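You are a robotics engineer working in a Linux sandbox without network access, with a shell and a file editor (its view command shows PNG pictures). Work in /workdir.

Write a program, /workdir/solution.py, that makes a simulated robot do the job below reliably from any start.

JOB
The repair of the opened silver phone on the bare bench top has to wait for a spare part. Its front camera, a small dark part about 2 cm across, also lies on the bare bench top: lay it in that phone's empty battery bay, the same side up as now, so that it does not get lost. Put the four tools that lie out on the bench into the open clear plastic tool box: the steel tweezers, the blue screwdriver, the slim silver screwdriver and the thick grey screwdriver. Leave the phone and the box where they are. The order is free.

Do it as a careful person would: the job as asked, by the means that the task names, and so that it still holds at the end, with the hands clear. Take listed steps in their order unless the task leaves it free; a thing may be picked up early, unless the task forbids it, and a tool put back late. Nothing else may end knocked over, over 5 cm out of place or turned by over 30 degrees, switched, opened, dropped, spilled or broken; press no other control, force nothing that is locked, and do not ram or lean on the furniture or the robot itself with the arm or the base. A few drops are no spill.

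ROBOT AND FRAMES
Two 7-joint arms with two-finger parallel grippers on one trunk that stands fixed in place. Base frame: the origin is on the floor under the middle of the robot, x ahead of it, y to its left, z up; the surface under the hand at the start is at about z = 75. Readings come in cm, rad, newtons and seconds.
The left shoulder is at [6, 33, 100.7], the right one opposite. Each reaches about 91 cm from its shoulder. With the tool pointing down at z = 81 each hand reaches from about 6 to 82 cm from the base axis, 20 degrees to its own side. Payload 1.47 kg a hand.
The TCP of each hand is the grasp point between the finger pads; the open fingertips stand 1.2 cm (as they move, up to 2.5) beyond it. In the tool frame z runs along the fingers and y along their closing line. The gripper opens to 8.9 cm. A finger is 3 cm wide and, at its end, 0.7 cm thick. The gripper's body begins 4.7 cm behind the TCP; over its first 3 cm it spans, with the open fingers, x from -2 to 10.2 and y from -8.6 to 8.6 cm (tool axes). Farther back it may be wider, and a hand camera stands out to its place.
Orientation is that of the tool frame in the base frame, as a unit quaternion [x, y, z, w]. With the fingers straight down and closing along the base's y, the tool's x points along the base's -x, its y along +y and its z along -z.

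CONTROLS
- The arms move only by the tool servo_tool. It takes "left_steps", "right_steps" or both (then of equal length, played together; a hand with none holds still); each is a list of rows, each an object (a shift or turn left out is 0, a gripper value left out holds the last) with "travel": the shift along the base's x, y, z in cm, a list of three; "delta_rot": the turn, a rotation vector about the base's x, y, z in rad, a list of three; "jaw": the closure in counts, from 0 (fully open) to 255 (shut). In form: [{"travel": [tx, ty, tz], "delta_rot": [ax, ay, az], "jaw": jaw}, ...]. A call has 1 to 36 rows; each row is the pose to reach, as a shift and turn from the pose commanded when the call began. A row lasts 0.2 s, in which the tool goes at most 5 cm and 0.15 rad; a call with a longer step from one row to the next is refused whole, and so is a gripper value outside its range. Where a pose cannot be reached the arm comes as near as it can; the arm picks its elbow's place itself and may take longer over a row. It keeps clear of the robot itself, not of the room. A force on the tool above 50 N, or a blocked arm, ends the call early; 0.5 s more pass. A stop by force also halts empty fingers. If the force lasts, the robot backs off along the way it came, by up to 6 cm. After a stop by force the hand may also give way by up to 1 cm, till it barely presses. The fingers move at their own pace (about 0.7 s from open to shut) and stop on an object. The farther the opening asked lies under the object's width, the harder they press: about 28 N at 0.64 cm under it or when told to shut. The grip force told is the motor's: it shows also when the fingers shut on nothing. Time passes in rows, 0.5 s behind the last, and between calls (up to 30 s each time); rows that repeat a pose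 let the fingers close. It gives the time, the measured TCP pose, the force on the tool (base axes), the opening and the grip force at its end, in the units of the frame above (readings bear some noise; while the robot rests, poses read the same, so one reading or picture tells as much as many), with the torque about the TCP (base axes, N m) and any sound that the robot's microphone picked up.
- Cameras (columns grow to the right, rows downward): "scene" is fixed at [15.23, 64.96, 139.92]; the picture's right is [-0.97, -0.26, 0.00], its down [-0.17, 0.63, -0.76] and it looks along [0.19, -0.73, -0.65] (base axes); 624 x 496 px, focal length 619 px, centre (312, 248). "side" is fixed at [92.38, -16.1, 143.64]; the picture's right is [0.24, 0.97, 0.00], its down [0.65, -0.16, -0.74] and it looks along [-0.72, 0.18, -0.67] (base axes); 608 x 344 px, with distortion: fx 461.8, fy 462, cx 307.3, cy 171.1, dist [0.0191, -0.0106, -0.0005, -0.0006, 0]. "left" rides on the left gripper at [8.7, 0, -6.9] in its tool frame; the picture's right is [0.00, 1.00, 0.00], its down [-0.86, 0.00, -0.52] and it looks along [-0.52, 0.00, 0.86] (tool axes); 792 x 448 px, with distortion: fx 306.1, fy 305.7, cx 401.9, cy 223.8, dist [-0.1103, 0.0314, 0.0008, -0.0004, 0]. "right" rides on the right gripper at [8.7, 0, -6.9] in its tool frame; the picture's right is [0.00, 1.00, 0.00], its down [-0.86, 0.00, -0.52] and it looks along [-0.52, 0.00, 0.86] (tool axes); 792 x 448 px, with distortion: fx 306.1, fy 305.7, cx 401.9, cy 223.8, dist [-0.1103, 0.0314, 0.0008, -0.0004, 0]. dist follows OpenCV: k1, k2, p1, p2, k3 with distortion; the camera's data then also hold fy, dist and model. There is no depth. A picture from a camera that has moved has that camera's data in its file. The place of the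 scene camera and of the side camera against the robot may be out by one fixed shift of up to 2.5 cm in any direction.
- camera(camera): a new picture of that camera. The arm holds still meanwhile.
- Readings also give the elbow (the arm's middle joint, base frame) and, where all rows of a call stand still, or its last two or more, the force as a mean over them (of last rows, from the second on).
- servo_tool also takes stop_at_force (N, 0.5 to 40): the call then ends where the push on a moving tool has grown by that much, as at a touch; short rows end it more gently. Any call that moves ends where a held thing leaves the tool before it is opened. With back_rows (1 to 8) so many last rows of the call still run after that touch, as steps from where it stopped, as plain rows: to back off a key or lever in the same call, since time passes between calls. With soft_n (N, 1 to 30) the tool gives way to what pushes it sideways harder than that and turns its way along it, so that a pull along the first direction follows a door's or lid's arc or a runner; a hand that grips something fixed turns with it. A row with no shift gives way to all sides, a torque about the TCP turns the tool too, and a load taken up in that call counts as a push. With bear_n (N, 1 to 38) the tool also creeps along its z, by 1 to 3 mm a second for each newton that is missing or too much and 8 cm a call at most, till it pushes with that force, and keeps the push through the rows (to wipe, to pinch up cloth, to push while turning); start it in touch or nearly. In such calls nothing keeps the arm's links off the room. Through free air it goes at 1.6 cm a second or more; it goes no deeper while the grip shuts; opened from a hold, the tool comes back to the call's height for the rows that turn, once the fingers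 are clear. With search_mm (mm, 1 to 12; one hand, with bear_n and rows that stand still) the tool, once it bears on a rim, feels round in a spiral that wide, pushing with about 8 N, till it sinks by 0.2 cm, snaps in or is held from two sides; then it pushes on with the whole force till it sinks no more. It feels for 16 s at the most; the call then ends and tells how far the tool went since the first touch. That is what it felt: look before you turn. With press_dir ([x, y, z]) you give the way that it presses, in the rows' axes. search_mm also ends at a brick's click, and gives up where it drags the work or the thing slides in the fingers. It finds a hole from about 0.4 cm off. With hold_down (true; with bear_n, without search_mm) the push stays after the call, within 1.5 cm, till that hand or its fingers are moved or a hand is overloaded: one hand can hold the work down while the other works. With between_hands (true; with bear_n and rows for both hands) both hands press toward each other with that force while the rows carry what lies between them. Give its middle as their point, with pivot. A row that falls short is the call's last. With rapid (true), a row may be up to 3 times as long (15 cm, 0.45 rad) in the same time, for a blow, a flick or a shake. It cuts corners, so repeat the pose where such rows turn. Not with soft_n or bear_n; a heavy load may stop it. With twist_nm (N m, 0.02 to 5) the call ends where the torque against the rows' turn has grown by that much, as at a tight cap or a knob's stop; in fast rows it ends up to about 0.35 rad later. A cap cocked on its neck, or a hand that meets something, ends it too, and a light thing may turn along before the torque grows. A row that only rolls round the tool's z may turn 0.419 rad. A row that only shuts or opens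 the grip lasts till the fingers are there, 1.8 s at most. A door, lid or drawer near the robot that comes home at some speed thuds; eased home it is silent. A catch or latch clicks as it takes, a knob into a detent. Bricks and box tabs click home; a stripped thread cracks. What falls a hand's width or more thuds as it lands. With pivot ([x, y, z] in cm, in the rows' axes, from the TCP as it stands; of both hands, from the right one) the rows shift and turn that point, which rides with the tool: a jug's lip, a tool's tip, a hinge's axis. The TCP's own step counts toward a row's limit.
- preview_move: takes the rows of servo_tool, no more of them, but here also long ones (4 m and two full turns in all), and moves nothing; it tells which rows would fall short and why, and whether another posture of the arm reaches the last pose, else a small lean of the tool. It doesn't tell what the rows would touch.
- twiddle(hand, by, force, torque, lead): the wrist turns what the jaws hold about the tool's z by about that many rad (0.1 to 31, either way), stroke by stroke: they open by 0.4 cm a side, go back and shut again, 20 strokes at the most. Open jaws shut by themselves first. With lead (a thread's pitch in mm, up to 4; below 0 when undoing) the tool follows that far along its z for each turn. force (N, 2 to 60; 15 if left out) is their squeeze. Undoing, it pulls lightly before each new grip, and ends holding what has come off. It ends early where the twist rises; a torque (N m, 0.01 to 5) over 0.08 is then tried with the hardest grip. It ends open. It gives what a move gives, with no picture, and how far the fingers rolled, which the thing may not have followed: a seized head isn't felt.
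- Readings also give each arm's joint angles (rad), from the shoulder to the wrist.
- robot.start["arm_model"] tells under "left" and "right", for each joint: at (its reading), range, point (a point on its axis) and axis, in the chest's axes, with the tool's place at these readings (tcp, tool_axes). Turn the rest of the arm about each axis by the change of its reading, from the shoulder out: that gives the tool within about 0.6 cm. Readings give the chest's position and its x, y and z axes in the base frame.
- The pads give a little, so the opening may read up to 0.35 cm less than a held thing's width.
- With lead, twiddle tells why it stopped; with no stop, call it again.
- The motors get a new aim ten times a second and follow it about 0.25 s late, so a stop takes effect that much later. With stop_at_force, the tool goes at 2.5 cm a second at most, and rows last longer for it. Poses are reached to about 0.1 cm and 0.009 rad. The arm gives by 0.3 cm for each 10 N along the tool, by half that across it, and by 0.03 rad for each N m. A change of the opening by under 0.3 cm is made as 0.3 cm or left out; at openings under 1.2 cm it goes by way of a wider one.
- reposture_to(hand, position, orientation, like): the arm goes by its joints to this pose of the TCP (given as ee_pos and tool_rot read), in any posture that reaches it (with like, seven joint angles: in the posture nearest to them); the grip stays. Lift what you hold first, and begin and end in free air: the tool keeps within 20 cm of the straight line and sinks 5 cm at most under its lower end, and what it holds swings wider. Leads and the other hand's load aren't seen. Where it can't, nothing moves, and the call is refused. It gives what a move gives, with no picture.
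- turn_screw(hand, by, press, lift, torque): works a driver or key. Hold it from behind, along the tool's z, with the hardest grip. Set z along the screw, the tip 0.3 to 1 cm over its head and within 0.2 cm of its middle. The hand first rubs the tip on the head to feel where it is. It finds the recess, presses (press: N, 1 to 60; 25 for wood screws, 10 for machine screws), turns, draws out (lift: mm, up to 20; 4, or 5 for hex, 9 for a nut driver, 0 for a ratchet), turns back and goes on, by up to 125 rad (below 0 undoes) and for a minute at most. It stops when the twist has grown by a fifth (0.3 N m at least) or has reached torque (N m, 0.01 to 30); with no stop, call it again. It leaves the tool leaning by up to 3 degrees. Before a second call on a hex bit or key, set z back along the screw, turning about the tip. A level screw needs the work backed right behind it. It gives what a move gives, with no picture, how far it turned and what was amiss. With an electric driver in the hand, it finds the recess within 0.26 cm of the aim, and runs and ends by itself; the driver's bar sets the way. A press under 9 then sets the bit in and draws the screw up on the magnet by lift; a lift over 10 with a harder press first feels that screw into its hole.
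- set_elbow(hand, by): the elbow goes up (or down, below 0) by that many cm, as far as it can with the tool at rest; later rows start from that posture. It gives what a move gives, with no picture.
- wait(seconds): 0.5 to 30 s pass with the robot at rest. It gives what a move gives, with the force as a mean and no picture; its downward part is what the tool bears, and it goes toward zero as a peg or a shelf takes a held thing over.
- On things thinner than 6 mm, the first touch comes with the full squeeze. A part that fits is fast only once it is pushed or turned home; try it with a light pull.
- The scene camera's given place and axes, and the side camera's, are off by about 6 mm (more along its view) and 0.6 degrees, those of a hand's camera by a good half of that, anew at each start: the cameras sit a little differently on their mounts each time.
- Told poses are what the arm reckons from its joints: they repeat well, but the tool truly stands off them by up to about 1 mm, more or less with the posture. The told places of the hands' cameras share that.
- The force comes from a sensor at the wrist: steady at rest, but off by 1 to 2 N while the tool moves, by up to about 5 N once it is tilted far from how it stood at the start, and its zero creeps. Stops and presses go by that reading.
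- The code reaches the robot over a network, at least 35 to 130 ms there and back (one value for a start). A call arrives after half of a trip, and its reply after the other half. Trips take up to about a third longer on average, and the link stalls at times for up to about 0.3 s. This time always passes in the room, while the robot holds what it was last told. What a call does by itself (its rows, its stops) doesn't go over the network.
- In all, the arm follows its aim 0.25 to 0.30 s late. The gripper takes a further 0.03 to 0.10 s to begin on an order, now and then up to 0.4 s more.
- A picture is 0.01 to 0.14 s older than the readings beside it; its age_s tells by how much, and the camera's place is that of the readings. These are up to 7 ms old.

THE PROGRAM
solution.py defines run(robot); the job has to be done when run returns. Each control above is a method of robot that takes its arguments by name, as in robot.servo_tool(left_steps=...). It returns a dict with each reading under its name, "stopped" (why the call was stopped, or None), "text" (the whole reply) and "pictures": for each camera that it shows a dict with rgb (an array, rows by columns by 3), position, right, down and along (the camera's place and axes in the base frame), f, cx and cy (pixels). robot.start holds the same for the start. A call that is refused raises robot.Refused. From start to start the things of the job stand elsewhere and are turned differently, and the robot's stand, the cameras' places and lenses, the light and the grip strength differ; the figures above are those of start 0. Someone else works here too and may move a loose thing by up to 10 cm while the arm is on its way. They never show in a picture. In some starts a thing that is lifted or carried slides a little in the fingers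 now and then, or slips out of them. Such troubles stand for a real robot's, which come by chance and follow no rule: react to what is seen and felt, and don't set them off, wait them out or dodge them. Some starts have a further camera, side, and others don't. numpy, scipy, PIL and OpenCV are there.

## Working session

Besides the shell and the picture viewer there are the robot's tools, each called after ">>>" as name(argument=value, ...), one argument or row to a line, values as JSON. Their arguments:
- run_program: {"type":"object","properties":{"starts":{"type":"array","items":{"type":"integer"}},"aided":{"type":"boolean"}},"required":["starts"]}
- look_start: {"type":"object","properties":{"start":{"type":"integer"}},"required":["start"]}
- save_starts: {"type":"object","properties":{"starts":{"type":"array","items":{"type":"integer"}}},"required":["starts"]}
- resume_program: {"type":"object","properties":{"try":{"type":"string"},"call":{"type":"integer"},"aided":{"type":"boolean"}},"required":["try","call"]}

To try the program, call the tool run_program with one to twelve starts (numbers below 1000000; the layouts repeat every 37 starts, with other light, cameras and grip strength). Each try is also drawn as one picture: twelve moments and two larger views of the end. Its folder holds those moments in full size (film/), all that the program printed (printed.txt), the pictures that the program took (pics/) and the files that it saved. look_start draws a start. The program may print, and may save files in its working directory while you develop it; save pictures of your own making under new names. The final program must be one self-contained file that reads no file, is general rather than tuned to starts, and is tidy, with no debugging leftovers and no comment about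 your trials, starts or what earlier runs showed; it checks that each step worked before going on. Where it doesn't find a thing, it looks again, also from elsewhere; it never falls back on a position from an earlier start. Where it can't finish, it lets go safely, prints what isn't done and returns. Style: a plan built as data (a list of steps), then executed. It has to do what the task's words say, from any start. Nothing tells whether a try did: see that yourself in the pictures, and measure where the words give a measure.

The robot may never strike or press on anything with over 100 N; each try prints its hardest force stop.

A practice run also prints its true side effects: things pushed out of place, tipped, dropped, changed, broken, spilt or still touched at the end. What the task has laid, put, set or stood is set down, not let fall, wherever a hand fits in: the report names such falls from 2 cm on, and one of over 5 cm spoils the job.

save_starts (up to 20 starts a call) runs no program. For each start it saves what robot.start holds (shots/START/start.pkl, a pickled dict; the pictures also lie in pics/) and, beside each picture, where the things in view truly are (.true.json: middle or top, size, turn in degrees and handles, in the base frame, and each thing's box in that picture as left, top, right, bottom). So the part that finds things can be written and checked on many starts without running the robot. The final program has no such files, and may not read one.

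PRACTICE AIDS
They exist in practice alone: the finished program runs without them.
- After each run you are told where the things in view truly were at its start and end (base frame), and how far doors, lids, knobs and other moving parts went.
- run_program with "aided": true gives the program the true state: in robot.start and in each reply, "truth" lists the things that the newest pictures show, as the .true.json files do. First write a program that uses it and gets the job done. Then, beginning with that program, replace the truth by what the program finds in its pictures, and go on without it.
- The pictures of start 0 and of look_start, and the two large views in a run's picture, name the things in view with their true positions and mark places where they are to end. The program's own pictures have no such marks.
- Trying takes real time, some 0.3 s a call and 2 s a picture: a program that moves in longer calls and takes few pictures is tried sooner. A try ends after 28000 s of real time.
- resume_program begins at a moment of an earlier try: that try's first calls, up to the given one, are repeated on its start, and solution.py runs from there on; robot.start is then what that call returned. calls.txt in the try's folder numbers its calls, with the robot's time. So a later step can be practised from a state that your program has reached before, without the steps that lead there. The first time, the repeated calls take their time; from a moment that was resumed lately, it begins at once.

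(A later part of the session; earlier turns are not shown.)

```bash
cd /workdir; cat dev/p5_job.py
```

```text
# ---------------------------------------------------------------- the job

@dataclass
class Step:
    """Lay the thing into the holder, at this place and heading in the holder's own frame."""
    thing: Thing
    holder: Thing
    hand: str
    place: tuple
    heading: float = np.pi


# The tools go side by side, their heavy ends on the rubber block and away from the cotton wad.
PLAN = [
    Step(FRONT_CAMERA, PHONE, "left", (-1.6, 0.0)),
    Step(TWEEZERS, BOX, "right", (0.8, 1.45)),
    Step(BLUE_DRIVER, BOX, "right", (2.5, 2.7)),
    Step(SLIM_DRIVER, BOX, "right", (1.1, -2.6)),
    Step(THICK_DRIVER, BOX, "right", (1.8, -0.2)),
]

ATTEMPTS = 8
ARM_REACH = 66.0
WRIST_TURN = 2.7
AISLE_X = 25.0
PARKS = {"left": ((24, 46), 19, np.pi / 2), "right": ((42, -36), 21, -np.pi / 2, 0.45)}
LOOKOUTS = [PARKS["right"], ((42, 2), 22, -np.pi / 2, 0.5),
            ((36, -14), 14, -np.pi / 2, 0.3), ((52, -14), 14, -np.pi / 2, 0.3),
            ((52, 6), 13, -np.pi / 2, 0.5), ((35, 6), 13, -np.pi / 2, 0.5),
            ((40, -38), 14, -np.pi, 0.0)]
CARRY = {PHONE: 1.5, BOX: 4.1}
BALANCED = 1.6
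LID_EDGE = 1.0


@dataclass
class Grip:
    """The hand's pose, its place along the thing, the thing's width there, the opening on the
    way down and the room that this leaves round the fingers."""
    pose: Pose
    along: float
    width: float
    opening: float
    room: float
    merit: float


class Job:
    def __init__(self, robot):
        self.robot = robot
        self.hands = {side: Hand(robot, side) for side in SHOULDER}
        self.known = {}
        self.perched = set()
        self.called_back = set()
        self.ground = []
        self.misses = []
        self.overlooks = {}
        self.inspections = {}

    # -- getting about

    def park(self, hand):
        """The left hand comes and goes by the free aisle before the bench, clear of the fan."""
        goal = hand.stance(*PARKS[hand.side])
        if np.linalg.norm(hand.xy - goal.xy) > 1:
            aisle = Stance(np.array([AISLE_X, hand.xy[1]]), goal.height, np.clip(hand.yaw, 0.3, np.pi))
            hand.go(*([aisle, goal] if hand.side == "left" else [goal]))

    def visit(self, hand, goal):
        """Takes the empty, open hand to the goal, with the other one out of the way."""
        self.park(self.hands["right" if hand.side == "left" else "left"])
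        way = [goal]
        if hand.side == "left" and hand.xy[0] < AISLE_X + 1:
            way.insert(0, Stance(np.array([AISLE_X, goal.xy[1]]), hand.height, hand.yaw))
        hand.go(*way, opening=OPEN)
        if hand.width < OPEN - 0.15:
            hand.set_jaws(OPEN)

    # -- finding things

    def find(self, thing, view, centre, reach):
        return find(thing, view, centre, reach, self.known.get(BOX if thing in TOOLS else PHONE))

    def take_stock(self, view, things):
        centre = np.array([46.0, np.clip(view.place[1], -30, 12)])
        for thing in things:
            pose = self.find(thing, view, centre, 25)
            if pose and (thing not in self.known or pose.score > self.known[thing].score):
                self.known[thing] = pose
                self.ground.append(pose.xy)

    def survey(self, things, lookouts):
        hand = self.hands["right"]
        for lookout in lookouts:
            self.visit(hand, hand.stance(*lookout))
            self.take_stock(hand.look(), things)

    def where(self, thing):
        """The thing's pose; if that is not known, it is sought from one lookout after another."""
        for lookouts in (LOOKOUTS[:2], LOOKOUTS[2:4], LOOKOUTS[4:]):
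            if thing not in self.known:
                self.survey([thing], lookouts)
        if thing not in self.known:
            raise Setback(f"the {thing.name} could not be found")
        return self.known[thing]

    def track(self, thing, view):
        """Finds the thing again, near where it was last known to be."""
        last = self.known.pop(thing)
        pose = self.find(thing, view, last.xy, 2)
        if not (pose and pose.near(last, 1.0, 0.2)):
            pose = self.find(thing, view, last.xy, 13) or pose
        if not pose:
            raise Setback(f"the {thing.name} could not be found again")
        self.known[thing] = pose
        return pose

    def inspect(self, step):
        """Looks down on the holder, from the same stance for as long as it stays in place."""
        hand, holder = self.hands[step.hand], step.holder
        pose = self.where(holder)
        if holder not in self.overlooks or not pose.near(self.overlooks[holder], 2.0):
            self.overlooks[holder] = pose
        middle = self.overlooks[holder].xy
        self.visit(hand, hand.stance(middle - (0, 5.8), 15.5, -np.pi / 2, 0.35) if holder is BOX
                   else hand.stance(middle - (1, 0), HOVER, np.pi / 2))
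        view = hand.look()
        return Inspection(view, self.track(holder, view))

    def note_holder(self, step):
        """Keeps a view of the holder without the step's thing, to compare with afterwards."""
        if step.holder not in self.inspections:
            self.inspections[step.holder] = self.inspect(step)

    def obstacles(self, but):
        return [pose.to_base(outline) for thing, pose in self.known.items()
                if thing is not but for outline in thing.outlines]

    def free_spot(self, thing, pose, spots):
        """Of these spots, the one on the bench that gives the thing most room for the least way."""
        ground = cv2.convexHull(np.float32(self.ground))
        spots = [spot for spot in spots if gap([spot.xy], [ground]) < 0.5]
        if not spots:
            raise Setback(f"there is no free spot for the {thing.name}")
        obstacles, outline = self.obstacles(thing), border(thing.outlines)[::3]
        return max(spots, key=lambda spot: min(gap(spot.to_base(outline), obstacles), 3.5)
                   - 0.03 * np.linalg.norm(spot.xy - pose.xy) - 0.1 * abs(spot.yaw - pose.yaw))

    # -- picking up

    def plan_grip(self, thing, pose, turn):
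        """Where the fingers best come down beside the thing."""
        obstacles = [outline for outline in self.obstacles(thing) if 0 < gap([pose.xy], [outline]) < 9]
        edge = np.concatenate([trace(outline) for outline in thing.outlines])
        widths = dict.fromkeys((-1.2, 0, 1.2), thing.width) if thing is FRONT_CAMERA else {
            along: 2 * np.abs(edge[np.abs(edge[:, 0] - along) < 1.6, 1]).max()
            for along in np.arange(-5, 5.1, 0.5) if abs(along) < BALANCED or not pose.lift}
        grips = []
        for (along, width), left, right in product(widths.items(), *[(0.9, 0.5, 0.25)] * 2):
            middle = Pose(pose.to_base(along * unit(turn % np.pi)), pose.yaw - turn)
            hand = replace(middle, xy=middle.to_base((0, (left - right) / 2)))
            opening = width + left + right
            finger = trace(rectangle(-1.5, 1.5, opening / 2, opening / 2 + 0.85))
            room = gap(hand.to_base(np.vstack([finger, -finger])), obstacles)
            merit = (min(room, 0.25) + 0.3 * min(room, 0.7) + 0.08 * (left + right - abs(along))
                     - 0.3 * sum(middle.near(miss, 1.2, 0.5) for miss in self.misses))
            grips.append(Grip(hand, along, width, opening, room, merit))
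        return max(grips, key=lambda grip: grip.merit)

    def choose_turn(self, hand, thing, pose, goal):
        """The thing's heading less the hand's yaw that suits the wrist here and at the goal."""
        if thing is FRONT_CAMERA:
            return max(np.arange(4) * np.pi / 2, key=lambda turn: (
                self.plan_grip(thing, pose, turn).merit - 0.05 * wrap(pose.yaw - turn - np.pi / 2) ** 2))
        return min((0.0, np.pi), key=lambda turn: hand.strain(turn, pose, goal))

    def pick(self, hand, thing, goal):
        """Grips the thing where it lies; returns its turn and its slide in the hand."""
        pose = expected = self.known[thing]
        turn = self.choose_turn(hand, thing, pose, goal)
        self.visit(hand, hand.stance(pose.xy, HOVER, pose.yaw - turn))
        in_the_open = thing not in self.perched
        if in_the_open:
            pose = self.track(thing, hand.look())
            if not pose.near(expected, 1.5, 0.2):
                raise Setback(f"the {thing.name} lay otherwise than expected")
        grip = self.plan_grip(thing, pose, turn)
        aim = Stance(grip.pose.xy, pose.lift + 2.8, hand.yaw + wrap(grip.pose.yaw - hand.yaw))
        hand.set_jaws(grip.opening)
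        hand.go(aim, pace=0.5, stop_at_force=6)
        if in_the_open and not thing.drawing.refine(hand.look(), pose).near(pose, 0.7, 0.15):
            raise Setback(f"the {thing.name} had moved")

        on_the_box = pose.lift > 0.5
        lowest = LID_EDGE if on_the_box and thing is not TWEEZERS else max(pose.lift - 1.4, -0.4)
        touched = hand.touch_down(aim, pose.lift + 0.6, lowest)
        blocked = hand.height > pose.lift + (0.35 if in_the_open else 0.8)
        if blocked or (touched and on_the_box):
            hand.shift_up(0.1)
        self.misses.append(grip.pose)
        self.perched.discard(thing)
        del self.known[thing]
        if blocked and (thing is FRONT_CAMERA or grip.room > 0.7):
            raise Setback(f"the fingers met something beside the {thing.name}")
        hand.close_on(grip.width)
        if blocked or abs(grip.along) > (BALANCED if thing in TOOLS else 0):
            self.draw_clear(hand, thing, pose)
            raise Setback(f"the {thing.name} first had to be drawn into the open")
        if not hand.holding or abs(hand.width - grip.width) > 0.45:
            hand.let_go()
            raise Setback(f"the fingers did not close on the {thing.name}")
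        self.misses.clear()
        return turn, -grip.along

    def draw_clear(self, hand, thing, pose):
        """Slides a thing away from what hems it in: by a grip too poor to carry it or, where
        the fingers shut above it, by a light press on its back."""
        spot = self.free_spot(thing, pose, [Pose(pose.xy + shift, pose.yaw)
                                            for shift in product(range(-4, 5), repeat=2)])
        if hand.holding:
            start, options = hand.here(hand.height + 0.2), {"stop_at_force": 5}
        else:
            hand.touch_down(hand.here(0), hand.height, 0.2)
            start, options = hand.here(hand.height), {"bear_n": 3}
        hand.follow([start, replace(start, xy=start.xy + spot.xy - pose.xy)], 0.4, **options)
        hand.let_go()
        self.known[thing] = spot

    # -- laying down

    def goal_of(self, step):
        holder = self.where(step.holder)
        return Pose(holder.to_base(step.place), holder.yaw + step.heading)

    def make_handy(self, step):
        """A tool that lies on the box, or that the step's hand cannot take to its goal in one
        go, is first laid on a free spot of the bench."""
        def handy(pose, margin):
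            return (np.linalg.norm(pose.xy - SHOULDER[step.hand]) < ARM_REACH - 3 * margin
                    and min(self.hands[step.hand].strain(turn, pose, goal)
                            for turn in (0, np.pi)) < WRIST_TURN - 0.3 * margin)

        tool, goal = step.thing, self.goal_of(step)
        pose = self.where(tool)
        if handy(pose, 0) and not pose.lift:
            return
        spots = [Pose(pose.xy + shift, pose.yaw + twist) for twist in (0, -0.8, 0.8, 1.57)
                 for shift in product(range(-20, 21, 2), range(-30, 31, 2))]
        spot = self.free_spot(tool, pose, [spot for spot in spots if handy(spot, 1)])
        far = np.linalg.norm(pose.xy - SHOULDER["right"]) > ARM_REACH
        hand = self.hands["left" if far else "right"]
        turn, slide = self.pick(hand, tool, spot)
        aim = hand.stance(spot.to_base((-slide, 0)), 3 + pose.lift, spot.yaw - turn)
        hand.carry(hand.here(aim.height), pace=0.4)
        hand.carry(aim)
        hand.touch_down(aim, 0.7, -0.4)
        hand.let_go()
        self.known[tool] = spot
        self.inspections.pop(step.holder)

    def lay(self, step):
        thing, holder, hand = step.thing, step.holder, self.hands[step.hand]
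        self.note_holder(step)
        if thing in TOOLS:
            self.make_handy(step)
            self.note_holder(step)
        goal = self.goal_of(step)
        turn, slide = self.pick(hand, thing, goal)

        lifted = hand.here(CARRY[holder])
        hand.carry(lifted, pace=0.8)
        if thing in TOOLS:
            slide = slide_in_hand(thing, hand.look(), turn, slide)
            aim = hand.stance(goal.to_base((-slide, 0)), lifted.height, goal.yaw - turn)
        else:
            aim = hand.stance(goal.xy, lifted.height, np.pi / 2 + wrap(2 * goal.yaw) / 2)
        way = np.linspace(lifted.xy, aim.xy, 6)
        hand.carry(replace(lifted, xy=way[1]), replace(aim, xy=way[3]), aim)

        view = hand.look()
        if thing not in self.called_back and has_moved(holder, view, self.known[holder]):
            self.called_back.add(thing)
            del self.inspections[holder], self.known[holder]
            raise Setback(f"the {holder.name} had moved")
        if thing in TOOLS:
            slide = min(slide, slide_in_hand(thing, view, turn, slide))
            self.lower_tool(hand, goal, slide)
        else:
            hand.touch_down(aim, 1.0, -0.3)
        hand.let_go()
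        return True

    def lower_tool(self, hand, goal, slide):
        """A touch at about the rim's height may be the tool's heavy end on the rim: the tool
        is then lowered once more, farther in."""
        for inward in (0.0, 1.0):
            aim = replace(hand.here(3.2), xy=goal.to_base((inward - slide, 0)))
            hand.carry(hand.here(max(hand.height, aim.height)), aim, pace=0.5)
            hand.touch_down(aim, 3.0, 0.6)
            if hand.height < RIM - 0.35:
                break
        if hand.height > RIM + 0.5:
            raise Setback("something stands out of the tool box")

    def confirm(self, step, set_down):
        """Whether the thing now lies in its holder. Unless it was set down there, it must
        also be missing from the bench. If it is seen elsewhere, that is noted."""
        before, after = self.inspections[step.holder], self.inspect(step)
        outcome = outcome_at_box if step.holder is BOX else outcome_at_phone
        arrived, perch = outcome(step.thing, before, after)
        if perch:
            self.known[step.thing] = perch
            self.perched.add(step.thing)
        elif arrived and not set_down:
            self.survey([step.thing], LOOKOUTS[:4])
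        if not arrived or step.thing in self.known:
            return False
        self.inspections[step.holder] = after
        return True

    # -- seeing it through

    def recover(self):
        """Puts whatever is held back where it came from, and lifts both hands clear."""
        for hand in self.hands.values():
            if hand.holding:
                back = hand.picked_at
                hand.follow([replace(back, height=hand.height)], 1.2)
                hand.touch_down(back, back.height + 0.8, back.height - 0.3)
                hand.let_go()
            elif hand.height < HOVER - 0.2:
                hand.follow([hand.here(HOVER)], 1.0)

    def guarded(self, action, *arguments):
        """The action's result, or None after a setback."""
        try:
            return action(*arguments)
        except (Setback, self.robot.Refused) as setback:
            print(f"Setback: {setback}")
            self.recover()
            return None

    def attempt(self, step):
        for _ in range(ATTEMPTS):
            if not self.guarded(self.where, step.thing):
                break
            set_down = self.guarded(self.lay, step)
            out_of_sight = step.thing not in self.known and step.holder in self.inspections
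            if out_of_sight and self.guarded(self.confirm, step, set_down):
                return True
        return False

    def do(self, plan):
        things = [step.thing for step in plan]
        pictures = self.robot.start["pictures"]
        self.hands["right"].view_of(pictures["right"])
        self.take_stock(self.hands["left"].view_of(pictures["left"]), [PHONE, FRONT_CAMERA])
        self.guarded(self.survey, [BOX, PHONE] + things, LOOKOUTS[:2])
        undone = [step for step in plan if not self.attempt(step)]

        self.guarded(self.survey, things, LOOKOUTS[1::-1])
        left_out = [thing for thing, pose in self.known.items() if pose.score > thing.least_score + 0.1]
        undone = [step for step in plan if step in undone or step.thing in left_out]
        for step in undone:
            if not self.attempt(step):
                print(f"Not done: {step.thing.name} into the {step.holder.name}.")
        for hand in self.hands.values():
            self.guarded(self.park, hand)


def run(robot):
    Job(robot).do(PLAN)
```

```bash
cd /workdir; ls runs/018_start62; grep -n "" runs/018_start62/calls.txt | sed -n 30,45p | cut -c1-500; grep -c "g 0\.[0-9]" runs/018_start62/dev.txt; for d in runs/01*_start*; do awk -v d=$d '/^mv/{ for(i=1;i<=NF;i++){ if($i=="w")w=$(i+1); if($i=="g")g=$(i+1)}; if(pg>15 && g<12 && (w-pw)^2<0.01 && $3==ph) print d, $0; pg=g; pw=w; ph=$3}' $d/dev.txt; done
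```

```text
calls.txt
dev.txt
film
film.png
meta.pkl
pics
printed.txt
solution.py
30:30 75.1 s servo_tool
31:31 80.1 s servo_tool
32:32 80.2 s camera
33:33 82.1 s servo_tool
34:34 84.1 s servo_tool
35:35 84.2 s camera
36:36 86.3 s servo_tool
37:37 88.8 s servo_tool
38:38 91.1 s servo_tool
39:39 93.3 s servo_tool
40:40 94.5 s servo_tool
41:41 99.5 s servo_tool
42:42 100.7 s servo_tool
43:43 100.8 s camera
44:44 105.5 s servo_tool
45:45 105.6 s camera
77
```

```bash
cd /workdir; cat dev/p1_camera.py dev/p2_match.py
```

```text
"""Lays the front camera in the phone's battery bay and puts four tools into the clear box.

Everything is found in the hand cameras' pictures, by matching drawings of the things to
them. Lengths are in cm and angles in rad, in the base frame unless said otherwise.
"""
from dataclasses import dataclass, replace
from itertools import product

import cv2
import numpy as np
from scipy.optimize import least_squares, minimize
from scipy.spatial.distance import cdist
from scipy.spatial.transform import Rotation

BENCH = 75.0


# ---------------------------------------------------------------- plane geometry

def wrap(angle):
    return (angle + np.pi) % (2 * np.pi) - np.pi


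def unit(angle):
    return np.array([np.cos(angle), np.sin(angle)])


def turning(angle):
    return np.column_stack([unit(angle), unit(angle + np.pi / 2)])


def rectangle(x0, x1, y0, y1, corner=0.0):
    centres = [(x1 - corner, y1 - corner), (x0 + corner, y1 - corner),
               (x0 + corner, y0 + corner), (x1 - corner, y0 + corner)]
    return np.array([centre + corner * unit((quarter + part) * np.pi / 2)
                     for quarter, centre in enumerate(centres) for part in np.linspace(0, 1, 5)])


def disc(x, y, radius):
    return rectangle(x - radius, x + radius, y - radius, y + radius, radius)


def trace(outline):
    """Closely spaced points along an outline."""
    loop = np.vstack([outline, outline[:1]])
    way = np.r_[0, np.cumsum(np.linalg.norm(np.diff(loop, axis=0), axis=1))]
    return np.column_stack([np.interp(np.arange(0, way[-1], 0.25), way, axis) for axis in loop.T])


def border(outlines, distance=0.0):
    """Points all round the outlines, at this distance from their hull."""
    around = np.concatenate(outlines)[:, None] + disc(0, 0, distance)
    return trace(cv2.convexHull(np.float32(around.reshape(-1, 2)))[:, 0])


def gap(points, outlines):
    """The least distance from the points to the outlines; below 0 within one."""
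    points = np.asarray(points).tolist()
    return min((-cv2.pointPolygonTest(outline, point, True)
                for outline in map(np.float32, outlines) for point in points), default=10.0)


@dataclass
class Pose:
    """A place and heading, the height of what the thing lies on, and how well it matched."""
    xy: np.ndarray
    yaw: float
    lift: float = 0.0
    score: float = 0.0

    def to_base(self, points):
        return np.asarray(points) @ turning(self.yaw).T + self.xy

    def to_own(self, points):
        return (np.asarray(points) - self.xy) @ turning(self.yaw)

    def encloses(self, points, half_size):
        return bool(np.all(np.abs(self.to_own(points)) < half_size))

    def near(self, other, distance, angle=np.pi):
        return (np.linalg.norm(self.xy - other.xy) <= distance
                and abs(wrap(self.yaw - other.yaw)) <= angle)


# ---------------------------------------------------------------- hand cameras

CAMERA_PLACE = np.array([8.66, 0.0, -6.9])
CAMERA_AXES = np.array([[0, 1, 0], [-0.8559, 0, -0.5172], [-0.5172, 0, 0.8559]]).T
# Straight stretches of an open finger's silhouette, in the tool frame.
FINGER_EDGES = np.array([
    [(1.484, 5.333, -2.2), (1.484, 5.333, -0.7)], [(1.484, 5.227, 0.0), (1.484, 5.227, 1.0)],
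    [(1.484, 5.0, 1.1), (1.484, 4.7, 1.1)], [(1.1, 4.44, 1.054), (-1.1, 4.44, 1.054)],
    [(-1.412, 4.44, 0.6), (-1.412, 4.44, -2.0)]])
GREY, LIGHT, BLUE, BUSY, SEEN = range(5)


def to_pixels(picture, points):
    """Pixels of points that are given in the camera's own axes."""
    depth = np.maximum(points[..., 2], 0.1)
    x, y = np.clip(points[..., 0] / depth, -3, 3), np.clip(points[..., 1] / depth, -3, 3)
    k1, k2, p1, p2, k3 = picture.get("dist", np.zeros(5))
    r2 = x * x + y * y
    radial = 1 + r2 * (k1 + r2 * (k2 + r2 * k3))
    column = x * radial + 2 * p1 * x * y + p2 * (r2 + 2 * x * x)
    row = y * radial + 2 * p2 * x * y + p1 * (r2 + 2 * y * y)
    return np.stack([picture["f"] * column + picture["cx"],
                     picture.get("fy", picture["f"]) * row + picture["cy"]], -1)


def read(image, pixels):
    """The image at a two-dimensional array of pixels; zero outside it."""
    return cv2.remap(image, pixels.astype(np.float32), None, cv2.INTER_LINEAR)


def fit_mount(pictures):
    """The shift and turn of a camera on its mount, from where it sees the open fingers."""
    ends = np.concatenate([FINGER_EDGES, FINGER_EDGES[:, ::-1] * (1, -1, 1)])
    points = np.linspace(ends[:, 0], ends[:, 1], 8, axis=1)
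    points = (points - CAMERA_PLACE) @ CAMERA_AXES

    def silhouette(mount):
        moved = (points - mount[:3]) @ Rotation.from_rotvec(mount[3:]).as_matrix()
        return to_pixels(pictures[0], moved).reshape(-1, 2)

    nominal = silhouette(np.zeros(6))
    outward = np.repeat(nominal[7::8] - nominal[::8], 8, axis=0) @ turning(np.pi / 2).T
    outward /= np.linalg.norm(outward, axis=1, keepdims=True)
    images = [np.log(cv2.GaussianBlur(np.float32(p["rgb"]).mean(2), (0, 0), 0.8) + 100)
              for p in pictures]
    across, along = np.arange(-0.7, 0.71, 0.1), np.arange(-1.2, 1.21, 0.15)
    trials = np.array([[*shift, 0, 0, 0] for shift in product(across, across, along)])
    drawn = np.array([silhouette(trial) for trial in trials])
    contrast = sum(np.tanh(3 * (read(image, drawn + 2 * outward) - read(image, drawn - 2 * outward)))
                   for image in images)
    mount = trials[contrast.sum(1).argmax()]

    offsets = np.arange(-4, 4.01, 0.1)
    spread = np.array([0.16, 0.16, 0.35, 0.006, 0.006, 0.006])
    for _ in range(3):
        guess = silhouette(mount)
        scan = guess + offsets[:, None, None] * outward
        step = np.mean([read(image, scan + outward) - read(image, scan - outward)
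                        for image in images], 0)
        edge, sharp = guess + offsets[step.argmax(0), None] * outward, step.max(0) > 0.1
        mount = least_squares(
            lambda m: np.r_[((silhouette(m) - edge) * outward).sum(1) * sharp, m / spread],
            mount, x_scale=spread, loss="soft_l1").x
    return mount


class View:
    """A hand camera's picture as layers: how grey (the bench is yellowish), how light, how
    blue and how busy each pixel is, and whether it shows the room rather than a finger."""

    def __init__(self, picture, mount, width):
        axes = np.column_stack([picture[name] for name in ("right", "down", "along")])
        turn = Rotation.from_rotvec(mount[3:]).as_matrix()
        self.picture = picture
        self.place = picture["position"] + axes @ mount[:3]
        self.axes = axes @ turn
        self.tool_axes = axes @ CAMERA_AXES.T
        self.tool_place = picture["position"] - self.tool_axes @ CAMERA_PLACE

        red, green, blue = cv2.split(cv2.GaussianBlur(np.float32(picture["rgb"]), (0, 0), 0.8) + 10)
        light = np.log((red + green + blue) / 3 + 30)
        slope = np.hypot(*np.gradient(light))
        seen = np.ones_like(light)
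        for block in finger_blocks(width):
            corners = ((block - CAMERA_PLACE) @ CAMERA_AXES - mount[:3]) @ turn
            cv2.fillConvexPoly(seen, cv2.convexHull(np.int32(to_pixels(picture, corners))), 0)
        grey = np.log(np.minimum(2 * blue / (red + green), 1.1 * red / green))
        self.layers = [np.clip(grey, -0.32, 0.1), light,
                       np.clip(np.log((green + blue) / (2 * red)), 0.1, 0.4),
                       cv2.GaussianBlur(np.tanh(slope / 0.05), (0, 0), 1.0), seen]

    def sample(self, points, layers):
        """The given layers at a grid of points, and which of the points are in sight."""
        pixels = to_pixels(self.picture, (points - self.place) @ self.axes)
        seen = np.float32(read(self.layers[SEEN], pixels) > 0.999)
        return {layer: read(self.layers[layer], pixels) for layer in layers}, seen

    def sample_level(self, places, height, layers=(GREY, LIGHT, BLUE, BUSY)):
        return self.sample(np.dstack([places, np.full(places.shape[:2], BENCH + height)]), layers)


def tip_reach(width):
    """How far the fingertips stand beyond the TCP at this opening."""
    return np.interp(width, [0, 1.0, 3.0, 3.7, 5.4, 7.2, 8.9], [2.45, 2.5, 2.5, 2.45, 2.25, 1.85, 1.2])


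def finger_blocks(width):
    """Corners of blocks that enclose the fingers and their links, in the tool frame."""
    inner, tip = width / 2, tip_reach(width)
    blocks = [((-1.6, 1.6), (inner - 0.1, inner + 1.1), (tip - 6.0, tip + 0.05)),
              ((-1.9, 1.9), (inner - 0.2, inner + 2.0), (tip - 6.5, tip - 3.4)),
              ((-1.9, 1.9), (inner, inner + 4.5), (tip - 6.5, tip - 4.2))]
    return [np.array(list(product(*block))) * (1, side, 1) for block in blocks for side in (1, -1)]


# ---------------------------------------------------------------- matching drawings

GRAIN = {GREY: 0.012, LIGHT: 0.06, BLUE: 0.02, BUSY: 0.08}


class Drawing:
    """How a thing looks from above. Each sheet is (layer, weight, margin, patches) and each
    patch (outline, height, value), painted in order over a margin of value 0; a patch of
    value None is left out of the comparison."""

    def __init__(self, sheets, height, cell, coarse, turns):
        self.height, self.cell, self.coarse, self.turns = height, cell, coarse, turns
        self.radius = max(np.linalg.norm(outline, axis=1).max() + margin
                          for _, _, margin, patches in sheets for outline, _, _ in patches)
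        self.size = (2 * int(self.radius / (cell * coarse)) + 3) * coarse
        self.sheets = [(layer, weight, *self.paint(margin, patches))
                       for layer, weight, margin, patches in sheets]
        self.dots = []
        for layer, weight, values, mask, heights in self.sheets:
            rows, columns = np.nonzero(mask > 0.9)
            places = (np.column_stack([columns, rows]) - (self.size - 1) / 2) * cell
            self.dots.append((layer, weight, places, heights[rows, columns], values[rows, columns]))

    def paint(self, margin, patches):
        fine = 4
        canvas = np.zeros((self.size * fine, self.size * fine, 3), np.float32)
        shapes = [[np.int32(np.floor((outline / self.cell + self.size / 2) * fine))]
                  for outline, _, _ in patches]
        for shape, (_, height, value) in zip(shapes, patches):
            if value is not None and margin:
                cv2.polylines(canvas, shape, True, (0, 1, height), int(2 * fine * margin / self.cell))
        for shape, (_, height, value) in zip(shapes, patches):
            cv2.fillPoly(canvas, shape, (0, 0, 0) if value is None else (value, 1, height))
        small = cv2.resize(canvas, (self.size, self.size), interpolation=cv2.INTER_AREA)
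        soft = cv2.GaussianBlur(small, (0, 0), 0.7)
        share = np.maximum(soft[..., 1], 1e-3)
        return soft[..., 0] / share, small[..., 1], soft[..., 2] / share

    def compare(self, view, place_dots, on_the_box=False):
        """Weighted correlation with the view, and the part of the drawing that is in sight.
        On the box, which is grey itself, greyness counts for little."""
        results, weights = [], []
        for layer, weight, places, heights, drawn in self.dots:
            found, seen = view.sample(place_dots(places, heights)[None], [layer])
            seen, correlation = seen[0] > 0, 0.0
            if seen.sum() > 10:
                a, b = drawn[seen] - drawn[seen].mean(), found[layer][0, seen]
                if layer == GREY:  # so that a much greyer neighbour does not swamp the thing
                    b = np.minimum(b, np.sort(b)[-1 - int(0.6 * np.sum(a > 0))])
                energy = max(a @ a, 0.6 * drawn.var() * len(drawn))
                correlation = (a @ b) / np.sqrt(energy * len(b) * (b.var() + GRAIN[layer] ** 2))
            results.append((correlation, seen.mean()))
            weights.append(weight * (0.1 if on_the_box and layer == GREY else 1))
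        return np.dot(weights, results) / sum(weights)

    def compare_at(self, view, pose):
        return self.compare(view, lambda places, heights: np.column_stack(
            [pose.to_base(places), BENCH + pose.lift + heights]), pose.lift > 0.5)

    def refine(self, view, rough):
        """The best match close to a rough pose."""
        scale = self.cell * self.coarse * np.array([1, 1, 1.5 / self.radius])

        def shifted(step):
            ahead, aside, turn = step * scale
            return Pose(rough.to_base((ahead, aside)), wrap(rough.yaw + turn), rough.lift)

        def merit(step):
            return self.compare_at(view, shifted(step))[0]

        start = max(np.outer(np.arange(-3, 3.1, 0.5), (1, 0, 0)), key=merit)
        result = minimize(lambda step: -merit(step), start, method="Nelder-Mead",
                          options={"initial_simplex": start + np.eye(4, 3, -1), "xatol": 0.04,
                                   "fatol": 1e-3, "maxfev": 150})
        return replace(shifted(result.x), score=-result.fun)

    def best_of(self, view, poses):
        return self.refine(view, max(poses, key=lambda pose: self.compare_at(view, pose)[0]))

    def search(self, view, centre, reach, count=4, lift=0.0):
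        """The best distinct matches within reach of the centre, the best first."""
        pitch, side = self.cell * self.coarse, self.size // self.coarse
        cells = 2 * int(reach / pitch) + side
        line = (np.arange(cells * self.coarse) - (cells * self.coarse - 1) / 2) * self.cell
        layers, seen = view.sample_level(np.dstack(np.meshgrid(line, line)) + centre,
                                         lift + self.height, {sheet[0] for sheet in self.sheets})

        def shrink(image):
            return cv2.resize(image, None, fx=1 / self.coarse, fy=1 / self.coarse,
                              interpolation=cv2.INTER_AREA)

        def slide(image, stamp):
            return cv2.matchTemplate(image, stamp, cv2.TM_CCORR)

        seen = np.float32(shrink(seen) > 0.99)
        layers = {layer: shrink(image) * seen for layer, image in layers.items()}
        yaws = np.arange(self.turns) * 2 * np.pi / self.turns
        scores = np.zeros((self.turns, cells - side + 1, cells - side + 1), np.float32)
        for score, yaw in zip(scores, yaws):
            turn = cv2.getRotationMatrix2D(((self.size - 1) / 2,) * 2, -np.degrees(yaw), 1)
            for layer, weight, values, mask, _ in self.sheets:
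                level = values - (values * mask).sum() / mask.sum()
                drawn, mask = (shrink(cv2.warpAffine(image, turn, image.shape))
                               for image in (level * mask, mask))
                image = layers[layer]
                area = np.maximum(slide(seen, mask), 1)
                mean = slide(image, mask) / area
                variance = np.maximum(slide(image * image, mask) / area - mean ** 2, 0)
                agreement = slide(image, drawn) - mean * slide(seen, drawn)
                score += weight * agreement / np.sqrt(
                    (drawn ** 2).sum() * area * (variance + GRAIN[layer] ** 2))

        starts = []
        for _ in range(count):
            k, row, column = np.unravel_index(scores.argmax(), scores.shape)
            place = centre + (np.array([column, row]) - int(reach / pitch)) * pitch
            starts.append(Pose(place, yaws[k], lift))
            span = int(0.4 * self.radius / pitch) + 1
            alike = abs(wrap(yaws - yaws[k])) < 0.6
            scores[alike, max(row - span, 0):row + span + 1, max(column - span, 0):column + span + 1] = -1
        return sorted((self.refine(view, pose) for pose in starts), key=lambda pose: -pose.score)


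# ---------------------------------------------------------------- the things

@dataclass(eq=False)
class Thing:
    """Its own frame has its origin where it is gripped and its y along the closing line."""
    name: str
    drawing: Drawing
    outlines: list
    least_score: float
    width: float = 0.0
    blue: bool = False


def turned_part(*profile):
    """Outline of a round part from its (place along the axis, radius) pairs."""
    half = np.array(profile)
    return np.concatenate([half, half[::-1] * (1, -1)])


def screwdriver(name, width, height, cap, neck, grip, cone_end, tip, blue=False):
    handle = [turned_part((cap[0], cap[1]), (neck[0], cap[1])),
              turned_part((neck[0], neck[1]), (grip[0], neck[1])),
              turned_part((grip[0], width / 2), (grip[1], width / 2)),
              turned_part((grip[1], 0.46), (cone_end, 0.2))]
    bit = turned_part((cone_end, 0.15), (tip, 0.08))
    solid = [(part, height, 1) for part in handle]
    colour = (BLUE, 0.5, 0.6, solid[1:]) if blue else (GREY, 0.5, 0.6, solid + [(bit, height, None)])
    sheets = [colour, (BUSY, 0.25, 0.7, solid + [(bit * (1, 2), height, 1.3)]),
              (LIGHT, 0.25, 0.5, [(bit, height, -1), (handle[-1], height, None)])]
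    return Thing(name, Drawing(sheets, height, 0.1, 3, 72), handle + [bit], 0.59, width, blue)


def tweezers():
    blade = turned_part((-6.55, 0.42), (-6.3, 0.5), (-3, 0.5), (0.5, 0.56), (2, 0.52), (4.3, 0.2))
    beak = np.array([(4.3, 0.24), (5.3, 0.15), (6.1, -0.3), (6.8, -1.0), (6.5, -1.05),
                     (5.8, -0.45), (5.1, -0.18), (4.3, -0.16)])
    holes = [(disc(x, 0, 0.17), 0.5, -1) for x in (-0.83, 0, 0.8, 1.62)]
    sheets = [(GREY, 0.8, 0.6, [(blade, 0.35, 1), (beak, 0.45, 0.8)]),
              (LIGHT, 0.2, 0, [(rectangle(-2.2, 2.4, -0.32, 0.32), 0.5, 0)] + holes)]
    return Thing("tweezers", Drawing(sheets, 0.4, 0.1, 3, 72), [blade, beak], 0.61, 1.05)


def front_camera(margin):
    flex = np.array([(-0.57, 0.34), (-0.48, 0.49), (0.52, 0.49), (0.6, 0.03), (1.01, -0.08),
                     (1.15, -0.34), (1.15, -0.82), (1.03, -1.01), (0.7, -0.91), (0.46, -0.91),
                     (0.43, -1.13), (-0.38, -1.16), (-0.57, -0.95)])
    patches = [(flex, 0.07, -1), (rectangle(-0.47, 0.43, -1.07, -0.65), 0.2, -0.3),
               (rectangle(-0.39, 0.35, -0.99, -0.73), 0.2, -1), (disc(0.82, -0.35, 0.14), 0.1, -0.3),
               (rectangle(-0.51, 0.51, -0.45, 0.45), 0.3, 0), (disc(0, 0, 0.4), 0.42, 0),
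               (disc(0, 0, 0.25), 0.42, -1)]
    drawing = Drawing([(LIGHT, 1.0, margin, patches)], 0.2, 0.07, 2, 24)
    return Thing("front camera", drawing, [flex], 0.7, 1.0)


def phone():
    """Its origin is the middle of the battery bay."""
    body = rectangle(-6.5, 7.4, -4.25, 2.5, 1.0)
    plates = [(-6.2, -5.2, 0.6, 1.6), (-6.2, -5.4, -1.7, -0.3), (-5.2, -4.0, -3.6, -2.3),
              (0.4, 1.9, -4.0, -2.3)]
    inside = [(body, 0.6, None), (rectangle(-6.25, 7.15, -4.0, 2.25, 0.8), 0.45, -1),
              (rectangle(-4.5, 4.5, -1.95, 1.85), 0.2, 0)]
    sheets = [(LIGHT, 0.6, 0, inside + [(rectangle(*plate), 0.5, 0) for plate in plates]),
              (GREY, 0.2, 1.0, [(body, 0.5, 1)]),
              (BUSY, 0.2, 1.0, [(body, 0.5, 1), (rectangle(-5.7, 6.6, -3.45, 1.7), 0.5, None)])]
    return Thing("phone", Drawing(sheets, 0.4, 0.13, 3, 60), [body], 0.5)


def tool_box():
    """Its origin is the middle of the tray; the lid lies open on its +y side."""
    tray, hollow = rectangle(-8.8, 8.8, -5.08, 5.08, 1.0), rectangle(-8.5, 8.5, -4.78, 4.78, 0.7)
    contents = rectangle(-8.05, 8.05, -4.33, 4.33, 0.4)
    lid, latch = rectangle(-8.8, 8.8, 5.1, 15.2, 1.0), rectangle(-0.9, 0.9, 15.2, 16.6)
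    hinge = rectangle(-8.0, 8.0, 4.8, 5.5)
    lid_patches = [(rectangle(-8.8, 8.8, 5.1, far, 1.0), RIM - 0.14 * (far - 6), 1)
                   for far in (15.2, 13, 11, 9, 7.2)]
    whole = lid_patches + [(latch, 0.9, 1), (tray, RIM, 1), (hollow, RIM, 0.4), (hinge, RIM, 1.4),
                           (contents, RIM, None), (rectangle(-7, 7, 7.5, 13.5), 0, None)]
    rim = [(tray, RIM, 1), (hollow, RIM, 0.25), (contents, RIM, None),
           (rectangle(-9.5, 9.5, 5.1, 6), RIM, None)]
    sheets = [(GREY, 0.35, 1.0, whole), (GREY, 0.45, 0.45, rim),
              (BUSY, 0.2, 0, [(contents, 1.0, 1), (rectangle(-7.5, 7.5, 7, 14), 1.0, 0)])]
    footprint = [rectangle(-9.2, 9.2, -5.5, 15.3), latch]
    return Thing("tool box", Drawing(sheets, RIM, 0.12, 3, 120), footprint, 0.52)


RIM = 2.35
TRAY, BAY = np.array([8.4, 4.65]), np.array([4.5, 1.9])
BLUE_DRIVER = screwdriver("blue screwdriver", 1.27, 0.7, (-4.75, 0.82), (-3.85, 0.5),
                          (-1.55, 3.2), 4.35, 6.75, blue=True)
SLIM_DRIVER = screwdriver("slim silver screwdriver", 1.1, 0.7, (-6.2, 0.9), (-4.8, 0.38),
                          (-1.7, 2.65), 4.0, 7.0)
THICK_DRIVER = screwdriver("thick grey screwdriver", 1.68, 0.85, (-5.5, 0.88), (-4.2, 0.4),
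                           (-1.55, 2.05), 3.35, 5.8)
TWEEZERS, FRONT_CAMERA, PHONE, BOX = tweezers(), front_camera(0.6), phone(), tool_box()
CAMERA_ON_ANY_GROUND = front_camera(0).drawing
TOOLS = [TWEEZERS, BLUE_DRIVER, SLIM_DRIVER, THICK_DRIVER]
```

```bash
cd /workdir; cat dev/p3_sight.py; cat dev/build.sh
```

```text
# ---------------------------------------------------------------- reading the views

def layers_at(view, pose, places, height):
    layers, seen = view.sample_level(pose.to_base(places)[None], pose.lift + height)
    return {layer: values[seen > 0] for layer, values in layers.items()}


def clutter(thing, view, pose):
    """What to take off the score of a match that lies amid other things or on the blue mat."""
    around = layers_at(view, pose, border(thing.outlines, 0.9), thing.drawing.height)
    if len(around[BUSY]) < 20 or np.mean(around[BLUE] > 0.2) > 0.2:
        return 1.0
    plain = np.mean((around[BUSY] < 0.4) & (around[LIGHT] > np.percentile(around[LIGHT], 80) - 0.45))
    return np.interp(plain, [0.3, 0.4, 0.8], [0.5, 0.12, 0.0])


def best_explanation(tool, view, pose):
    """Whether the match has this tool's colour, and no other tool fits it better."""
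    body = layers_at(view, pose, np.linspace((-3, 0), (3, 0), 20), tool.drawing.height)
    around = layers_at(view, pose, border(tool.outlines, 0.9), tool.drawing.height)
    if len(body[BLUE]) < 10 or (np.median(body[BLUE]) > 0.2) != tool.blue:
        return False
    if tool.blue:
        return True
    if np.median(body[LIGHT]) < np.median(around[LIGHT]) - 0.5:
        return False
    in_line = [Pose(pose.to_base((shift, 0)), pose.yaw + turn, pose.lift)
               for shift, turn in product(np.arange(-6, 6.1, 0.3), (0, np.pi))]
    return all(other.drawing.best_of(view, in_line).score < pose.score
               for other in TOOLS if other is not tool and not other.blue)


def lid_height(box, xy):
    """The height of the sloping lid at this place; 0 beside it."""
    along, across = box.to_own(xy)
    return 2.7 - 0.14 * across if abs(along) < 9 and 5.1 < across < 15.2 else 0.0


def find(thing, view, centre, reach, holder=None):
    """Where the thing lies in this view, or None. What is inside its holder is passed over."""
    for pose in thing.drawing.search(view, centre, reach, 3 + int(reach / 5)):
        if holder and thing is FRONT_CAMERA and gap([holder.to_own(pose.xy)], PHONE.outlines) < 0.3:
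            continue
        if holder and thing in TOOLS:
            if holder.encloses(pose.xy, TRAY + 0.8):
                continue
            if lift := lid_height(holder, pose.xy):
                pose = thing.drawing.search(view, pose.xy, 1.5, 2, lift)[0]
        if thing is not BOX:
            pose.score -= clutter(thing, view, pose)
        if (pose.score > thing.least_score and thing.drawing.compare_at(view, pose)[1] > 0.6
                and (thing not in TOOLS or best_explanation(thing, view, pose))):
            return pose
    return None


def has_moved(holder, view, pose):
    """Whether the holder is gone from this pose, judged from a close and partial view."""
    here, best = holder.drawing.refine(view, pose), holder.drawing.search(view, pose.xy, 11, 3)[0]
    if best.score > here.score + 0.1:
        here = best
    return here.score < 0.3 or not here.near(pose, 1.5, 0.12)


def slide_in_hand(tool, view, turn, expected):
    """How far toward its tip a held tool's origin sits from the fingers. The turn is the
    tool's heading less the hand's yaw."""
    ahead, up = -np.cos(turn) * view.tool_axes[:, 0], -view.tool_axes[:, 2]
    pivot = view.tool_place - (tip_reach(tool.width) - tool.drawing.height) * up

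    def merit(seat):
        slide, pitch = seat
        axis = np.cos(pitch) * ahead + np.sin(pitch) * up
        score, _ = tool.drawing.compare(view, lambda places, _: (
            pivot + (places[:, :1] + slide) * axis + places[:, 1:] * np.cross(up, ahead)))
        return score - 0.7 * pitch ** 2 - 0.02 * (slide - expected) ** 2

    return max(product(expected + np.arange(-2.4, 2.5, 0.2), np.arange(-0.3, 0.31, 0.06)), key=merit)[0]


@dataclass
class Inspection:
    """A view of the phone or the box from straight above it, and its pose in that view."""
    view: View
    pose: Pose


def new_patches(before, after, half_size, height):
    """The connected patches of places, in the holder's frame, where something new shows.
    Only fine detail is compared, as shadows come and go."""
    cell, near = 0.08, np.ones((3, 3), np.uint8)
    places = np.dstack(np.meshgrid(*(np.arange(-half, half, cell) for half in half_size)))

    def sheet(view, pose):
        layers, seen = view.sample_level(pose.to_base(places), height)
        detail = layers[LIGHT] - cv2.GaussianBlur(layers[LIGHT], (0, 0), 0.4 / cell)
        return np.dstack([detail, layers[GREY], layers[BLUE]]), cv2.erode(seen, near, iterations=12) > 0

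    now, new = sheet(after.view, after.pose)
    for pose in (before.pose, after.pose):  # the holder may have been nudged, but not the bench
        then, seen = sheet(before.view, pose)
        beyond = np.maximum(now - cv2.dilate(then, near), cv2.erode(then, near) - now)
        new &= seen & (beyond.max(2) > 0.09)
    count, labels = cv2.connectedComponents(cv2.dilate(np.uint8(new), near, iterations=4))
    patches = [places[new & (labels == label)] for label in range(1, count)]
    return sorted((patch for patch in patches if len(patch) * cell ** 2 > 0.5), key=len, reverse=True)


def outcome_at_box(tool, before, after):
    """Whether something has come into the tray, and the tool's pose if it lies across the rim."""
    box, arrived = after.pose, False
    for patch in new_patches(before, after, TRAY + 12, RIM):
        outside = (np.abs(patch) - TRAY).max(1)
        arrived |= np.sum(outside < -0.4) > 100
        jutting = patch[(outside > 0.9) & (outside < 2.0)]
        if outside.min() > 0.2 or len(jutting) < 20:
            continue

        def crosses(pose):
            axis = box.to_own(pose.to_base(np.linspace((-4.5, 0), (5.5, 0), 21)))
            return (np.any((np.abs(axis) - TRAY).max(1) < -0.3)
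                    and np.mean(cdist(axis, patch).min(1) < 0.3) > 0.75)

        crossing = box.to_base(np.median(jutting, axis=0))
        through = [Pose(crossing - along * unit(yaw), yaw, RIM - 0.5)
                   for along, yaw in product(range(-6, 7), np.arange(0, 2 * np.pi, 0.07))]
        if likely := list(filter(crosses, through)):
            pose = tool.drawing.best_of(after.view, likely)
            if pose.score > 0.35 and crosses(pose):
                return False, pose
    return bool(arrived), None


def outcome_at_phone(part, before, after):
    """Whether the part lies face up in the bay, and its pose if it is elsewhere at the phone."""
    for patch in new_patches(before, after, (9, 6.5), 0.5):
        middle = after.pose.to_base(patch.mean(0))
        pose = part.drawing.search(after.view, middle, 1.0, 3, 0.2)[0]
        if pose.score > 0.7 and after.pose.encloses(pose.to_base(part.outlines[0]), BAY + 0.15):
            return True, None
        pose = CAMERA_ON_ANY_GROUND.search(after.view, middle, 1.0, 4, 0.5)[0]
        if pose.score > 0.72 and gap([after.pose.to_own(pose.xy)], PHONE.outlines) < 1.2:
            return False, pose
    return False, None

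cd /workdir/dev
cat p1_camera.py p2_match.py p3_sight.py p4_hand.py p5_job.py > sol.py
cp sol.py ../solution.py
if [ "$1" != final ]; then python3 -c "
print(open('wrapdev.py').read().replace('EVSRC',open('ev.py').read()).replace('INJECTMODE','${1:-0}'))" >> ../solution.py; fi
python3 -c "import sol"; python3 -m pyflakes sol.py 2>/dev/null; true
```

```bash
cd /workdir; cat > dev/ev6.py <<'E'
import glob,re
n=0
for f in sorted(glob.glob('runs/*/dev.txt')):
    prev={}
    for l in open(f):
        m=re.match(r'mv (\S+) (\w) .* w (\S+) g (\S+)',l)
        if not m: continue
        h,w,g=m[2],float(m[3]),float(m[4])
        if h in prev:
            pw,pg=prev[h]
            if pg>12 and abs(w-pw)<0.1:
                n+=1
                if g<12: print(f,l.strip())
            if pg>12 and g>12 and abs(w-pw)>0.1: print('W',f,pw,l.strip())
            if pg<2 and abs(w-pw)<0.1 and g>2: print('G',f,l.strip())
        prev[h]=(w,g)
print(n)
E
python3 dev/ev6.py | cut -c1-170; head -c 600 runs/018_start62/dev.txt; cat dev/show.sh; cat dev/wrapdev.py
```

```text
0
  find phone 25 (46.81,24.00,-1) l=0.0 s=0.77  err(0.21,0.10,-0.7)
  find front camera 25 (41.45,15.76,30) l=0.0 s=0.90  err(0.21,-0.01,-1.0)
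    mv 6.8 l [23.94, 46.01, 96.53] yaw 90 w 8.89 g 0.0 F [0.2, -0.3, -0.2] j [0.2, -1.1, -0.6, 2.7, -0.5, 1.5, -1.6] 
    mv 10.0 r [41.98, -36.06, 98.5] yaw -90 w 8.89 g 0.1 F [0.2, 0.1, -0.2] j [0.5, -0.4, -0.8, 2.3, 0.2, 1.2, -1.8] 
  pic 0 survey:
  find tool box 25 (37.54,-30.74,-63) l=0.0 s=0.70  err(-0.12,0.11,-0.2)
  find phone 25 None  TRUE (46.60,23.90,0) l=0.0 s=0.00
  find front camera 25 None  TRUE (41.27,15.66,31) l=0.0 s=0.00
  find tweezesed -n "$2p" /workdir/runs/$1/dev.txt | sed 's/ j \[[^]]*\]//; s/the force on the tool changed b/TOUCH/; s/^ *//' | cut -c1-140


import pickle as _pk, time as _time, traceback as _tb, sys as _sys
_sys.path.insert(0,'/workdir/dev')
_LOG=open('dev.txt','w'); _PICS=[]; _T={}
def _log(*a): print(*a,file=_LOG,flush=True)
EVSRC
def _fmt(p): return None if p is None else f"({p.xy[0]:.2f},{p.xy[1]:.2f},{np.degrees(p.yaw):.0f}) l={p.lift:.1f} s={p.score:.2f}"
def _err(name,p):
    t=tpose(_T,name)
    if t is None: return ''
    P=Pose(*t)
    if p is None: return ' TRUE '+_fmt(P)
    e=P.to_own(p.xy); return f" err({e[0]:.2f},{e[1]:.2f},{np.degrees(wrap(p.yaw-P.yaw)):.1f})"
class _Proxy:
    def __init__(s,r):
        s.r=r; s.start=r.start; s.Refused=r.Refused; s.st=r.start; s.tr(r.start)
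    def tr(s,rep):
        for t in rep.get('truth') or []:
            if t['name'] in NAMES.values():
                o=_T.get(t['name']); c=t.get('centre',t.get('top'))
                if o and np.linalg.norm(np.array(o.get('centre',o.get('top')))-c)>0.35: _log('      T',t['name'],c,t['yaw'],t.get('tilt'))
            _T[t['name']]=t
    def __getattr__(s,n):
        def f(**k):
            rep=_inject(s,k) if n=='servo_tool' and _INJECT else None
            rep=rep or getattr(s.r,n)(**k)
            if n=='camera':
                s.tr(rep); c=k['camera']
                _PICS.append(dict(cam=c,st={a:b for a,b in s.st.items() if a not in('pictures','truth','arm_model','text')},T=dict(_T),tag=_tb.extract_stack()[-3].name+':'+_CUR[0]))
                _log('  pic',len(_PICS)-1,_PICS[-1]['tag']); _pk.dump(_PICS,open('meta.pkl','wb'))
            elif 'left_ee_pos' in rep:
                s.st=rep; h='left' if 'left_steps' in k or k.get('hand')=='left' else 'right'
                a=Rotation.from_quat(rep[h+'_tool_rot']).as_matrix()
                _log('    mv',rep['clock'],h[0],rep[h+'_ee_pos'],'yaw %.0f'%np.degrees(np.arctan2(-a[0,1],a[1,1])),'w',rep[h+'_width'],'g',rep[h+'_grasp_force'],'F',rep[h+'_wrist_force'],'j',np.round(rep[h+'_joint angles'],1).tolist(),(rep['stopped'] or '').split(':')[-1][:32])
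                s.tr(rep)
                if rep[h+'_grasp_force']>4 and _CUR[0] and tpose(_T,_CUR[0]):
                    P=Pose(*tpose(_T,_CUR[0])); t=_T[NAMES[_CUR[0]]]; e=-P.to_own(rep[h+'_ee_pos'][:2])
                    _log('      H slide %.2f side %.2f dz %.2f tilt %s'%(e[0],e[1],t['centre'][2]-rep[h+'_ee_pos'][2]+2.5,t.get('tilt')))
            return rep
        return f
_CUR=['']
_INJECT=INJECTMODE; _DONE=set()
def _inject(s,k):
    h='left' if 'left_steps' in k else 'right'; rows=k[h+'_steps']; nm=_CUR[0]
    if s.st[h+'_grasp_force']<4 or nm in _DONE or 'travel' not in rows[0] or 'stop_at_force' in k: return None
    rng=np.random.default_rng(int(s.start['pictures']['left']['rgb'].sum())+len(nm)+_INJECT)
    H=Pose(*tpose(_T,'phone' if nm=='front camera' else 'tool box'))
    half=BAY+rng.uniform(-0.7,3) if nm=='front camera' else TRAY+rng.uniform(-2,6)
    if _INJECT>=100: half=half+rng.uniform(2,7)*(1 if nm=='front camera' else 2.5)
    for i,r in enumerate(rows):
        if np.linalg.norm(r['travel'][:2])>0.5 and H.encloses(np.array(s.st[h+'_ee_pos'][:2])+r['travel'][:2],half):
            _DONE.add(nm); part=[dict(x) for x in rows[:i+1]]; part[max(i-1,0)]['jaw']=jaw_counts(s.st[h+'_width']+0.8); _log('INJECT')
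            s.r.servo_tool(**{h+'_steps':(part+[part[-1]]*2)[:36]}); rep=dict(s.r.servo_tool(**{h+'_steps':[{'jaw':255}]})); rep['stopped']='injected slip'; return rep
_confirm=Job.confirm
def _c(s,step,*a):
    r=_confirm(s,step,*a)
    if not _T: _log('CONFIRM',r); return r
    t=_T.get(NAMES[step.thing.name]); H=Pose(*tpose(_T,step.holder.name)); P=tpose(_T,step.thing.name)
    _log('CONFIRM',r,'true in holder',np.round(H.to_own(P[0]),1),round(np.degrees(wrap(P[1]-H.yaw))),'z',t['centre'][2],'tilt',t.get('tilt')); return r
Job.confirm=_c
_pg=Job.plan_grip
def _g(s,thing,*a):
    g=_pg(s,thing,*a)
    if g.room<0.7 or g.along: _log('  grip along %.1f w %.2f op %.2f room %.2f'%(g.along,g.width,g.opening,g.room))
    return g
Job.plan_grip=_g
_find=find
def find(thing,view,centre,reach,*a,**k):
    p=_find(thing,view,centre,reach,*a,**k); _log('  find',thing.name,reach,_fmt(p),_err(thing.name,p)); return p
def _wrapf(name):
    g=globals()[name]
    def f(*a,**k):
        r=g(*a,**k); th=[x.name for x in a if isinstance(x,Thing)]
        if isinstance(r,tuple): _log('  '+name,r[0],_fmt(r[1]),_err(th[0],r[1]) if r[1] else ''); return r
        _log('  '+name,th,(_fmt(r)+(_err(th[0],r) if th else '')) if isinstance(r,Pose) else r if r is None or isinstance(r,bool) else np.round(r,2) if not hasattr(r,'__dict__') else {x:np.round(y,2).tolist() for x,y in r.__dict__.items()}); return r
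    globals()[name]=f
for _n in ('slide_in_hand','outcome_at_box','outcome_at_phone'):
    if _n in globals(): _wrapf(_n)
_lay=Job.lay
def _l(s,step):
    _CUR[0]=step.thing.name; _log('LAY',step.thing.name)
    try: return _lay(s,step)
    except Exception as e: _log('SETBACK',e); raise
Job.lay=_l
_att=Job.attempt
def _a(s,step):
    _CUR[0]=step.thing.name; return _att(s,step)
Job.attempt=_a
_run=run
def run(robot):
    t=_time.process_time()
    try:
        import contextlib,io
        b=io.StringIO()
        with contextlib.redirect_stdout(b): _run(_Proxy(robot))
        L=b.getvalue().splitlines(); print(len(L),'lines',[l for l in L if 'Not done' in l])
    except Exception: _log(_tb.format_exc()); raise
    finally:
        _log('CPU',_time.process_time()-t)
        if _T:
            for st in PLAN:
                t=_T.get(NAMES[st.thing.name]); H=Pose(*tpose(_T,st.holder.name)); P=tpose(_T,st.thing.name)
                _log('END',st.thing.name[:5],*np.round(H.to_own(P[0]),1),round(np.degrees(wrap(P[1]-H.yaw))),'z',t['centre'][2],'t',t.get('tilt'))
```

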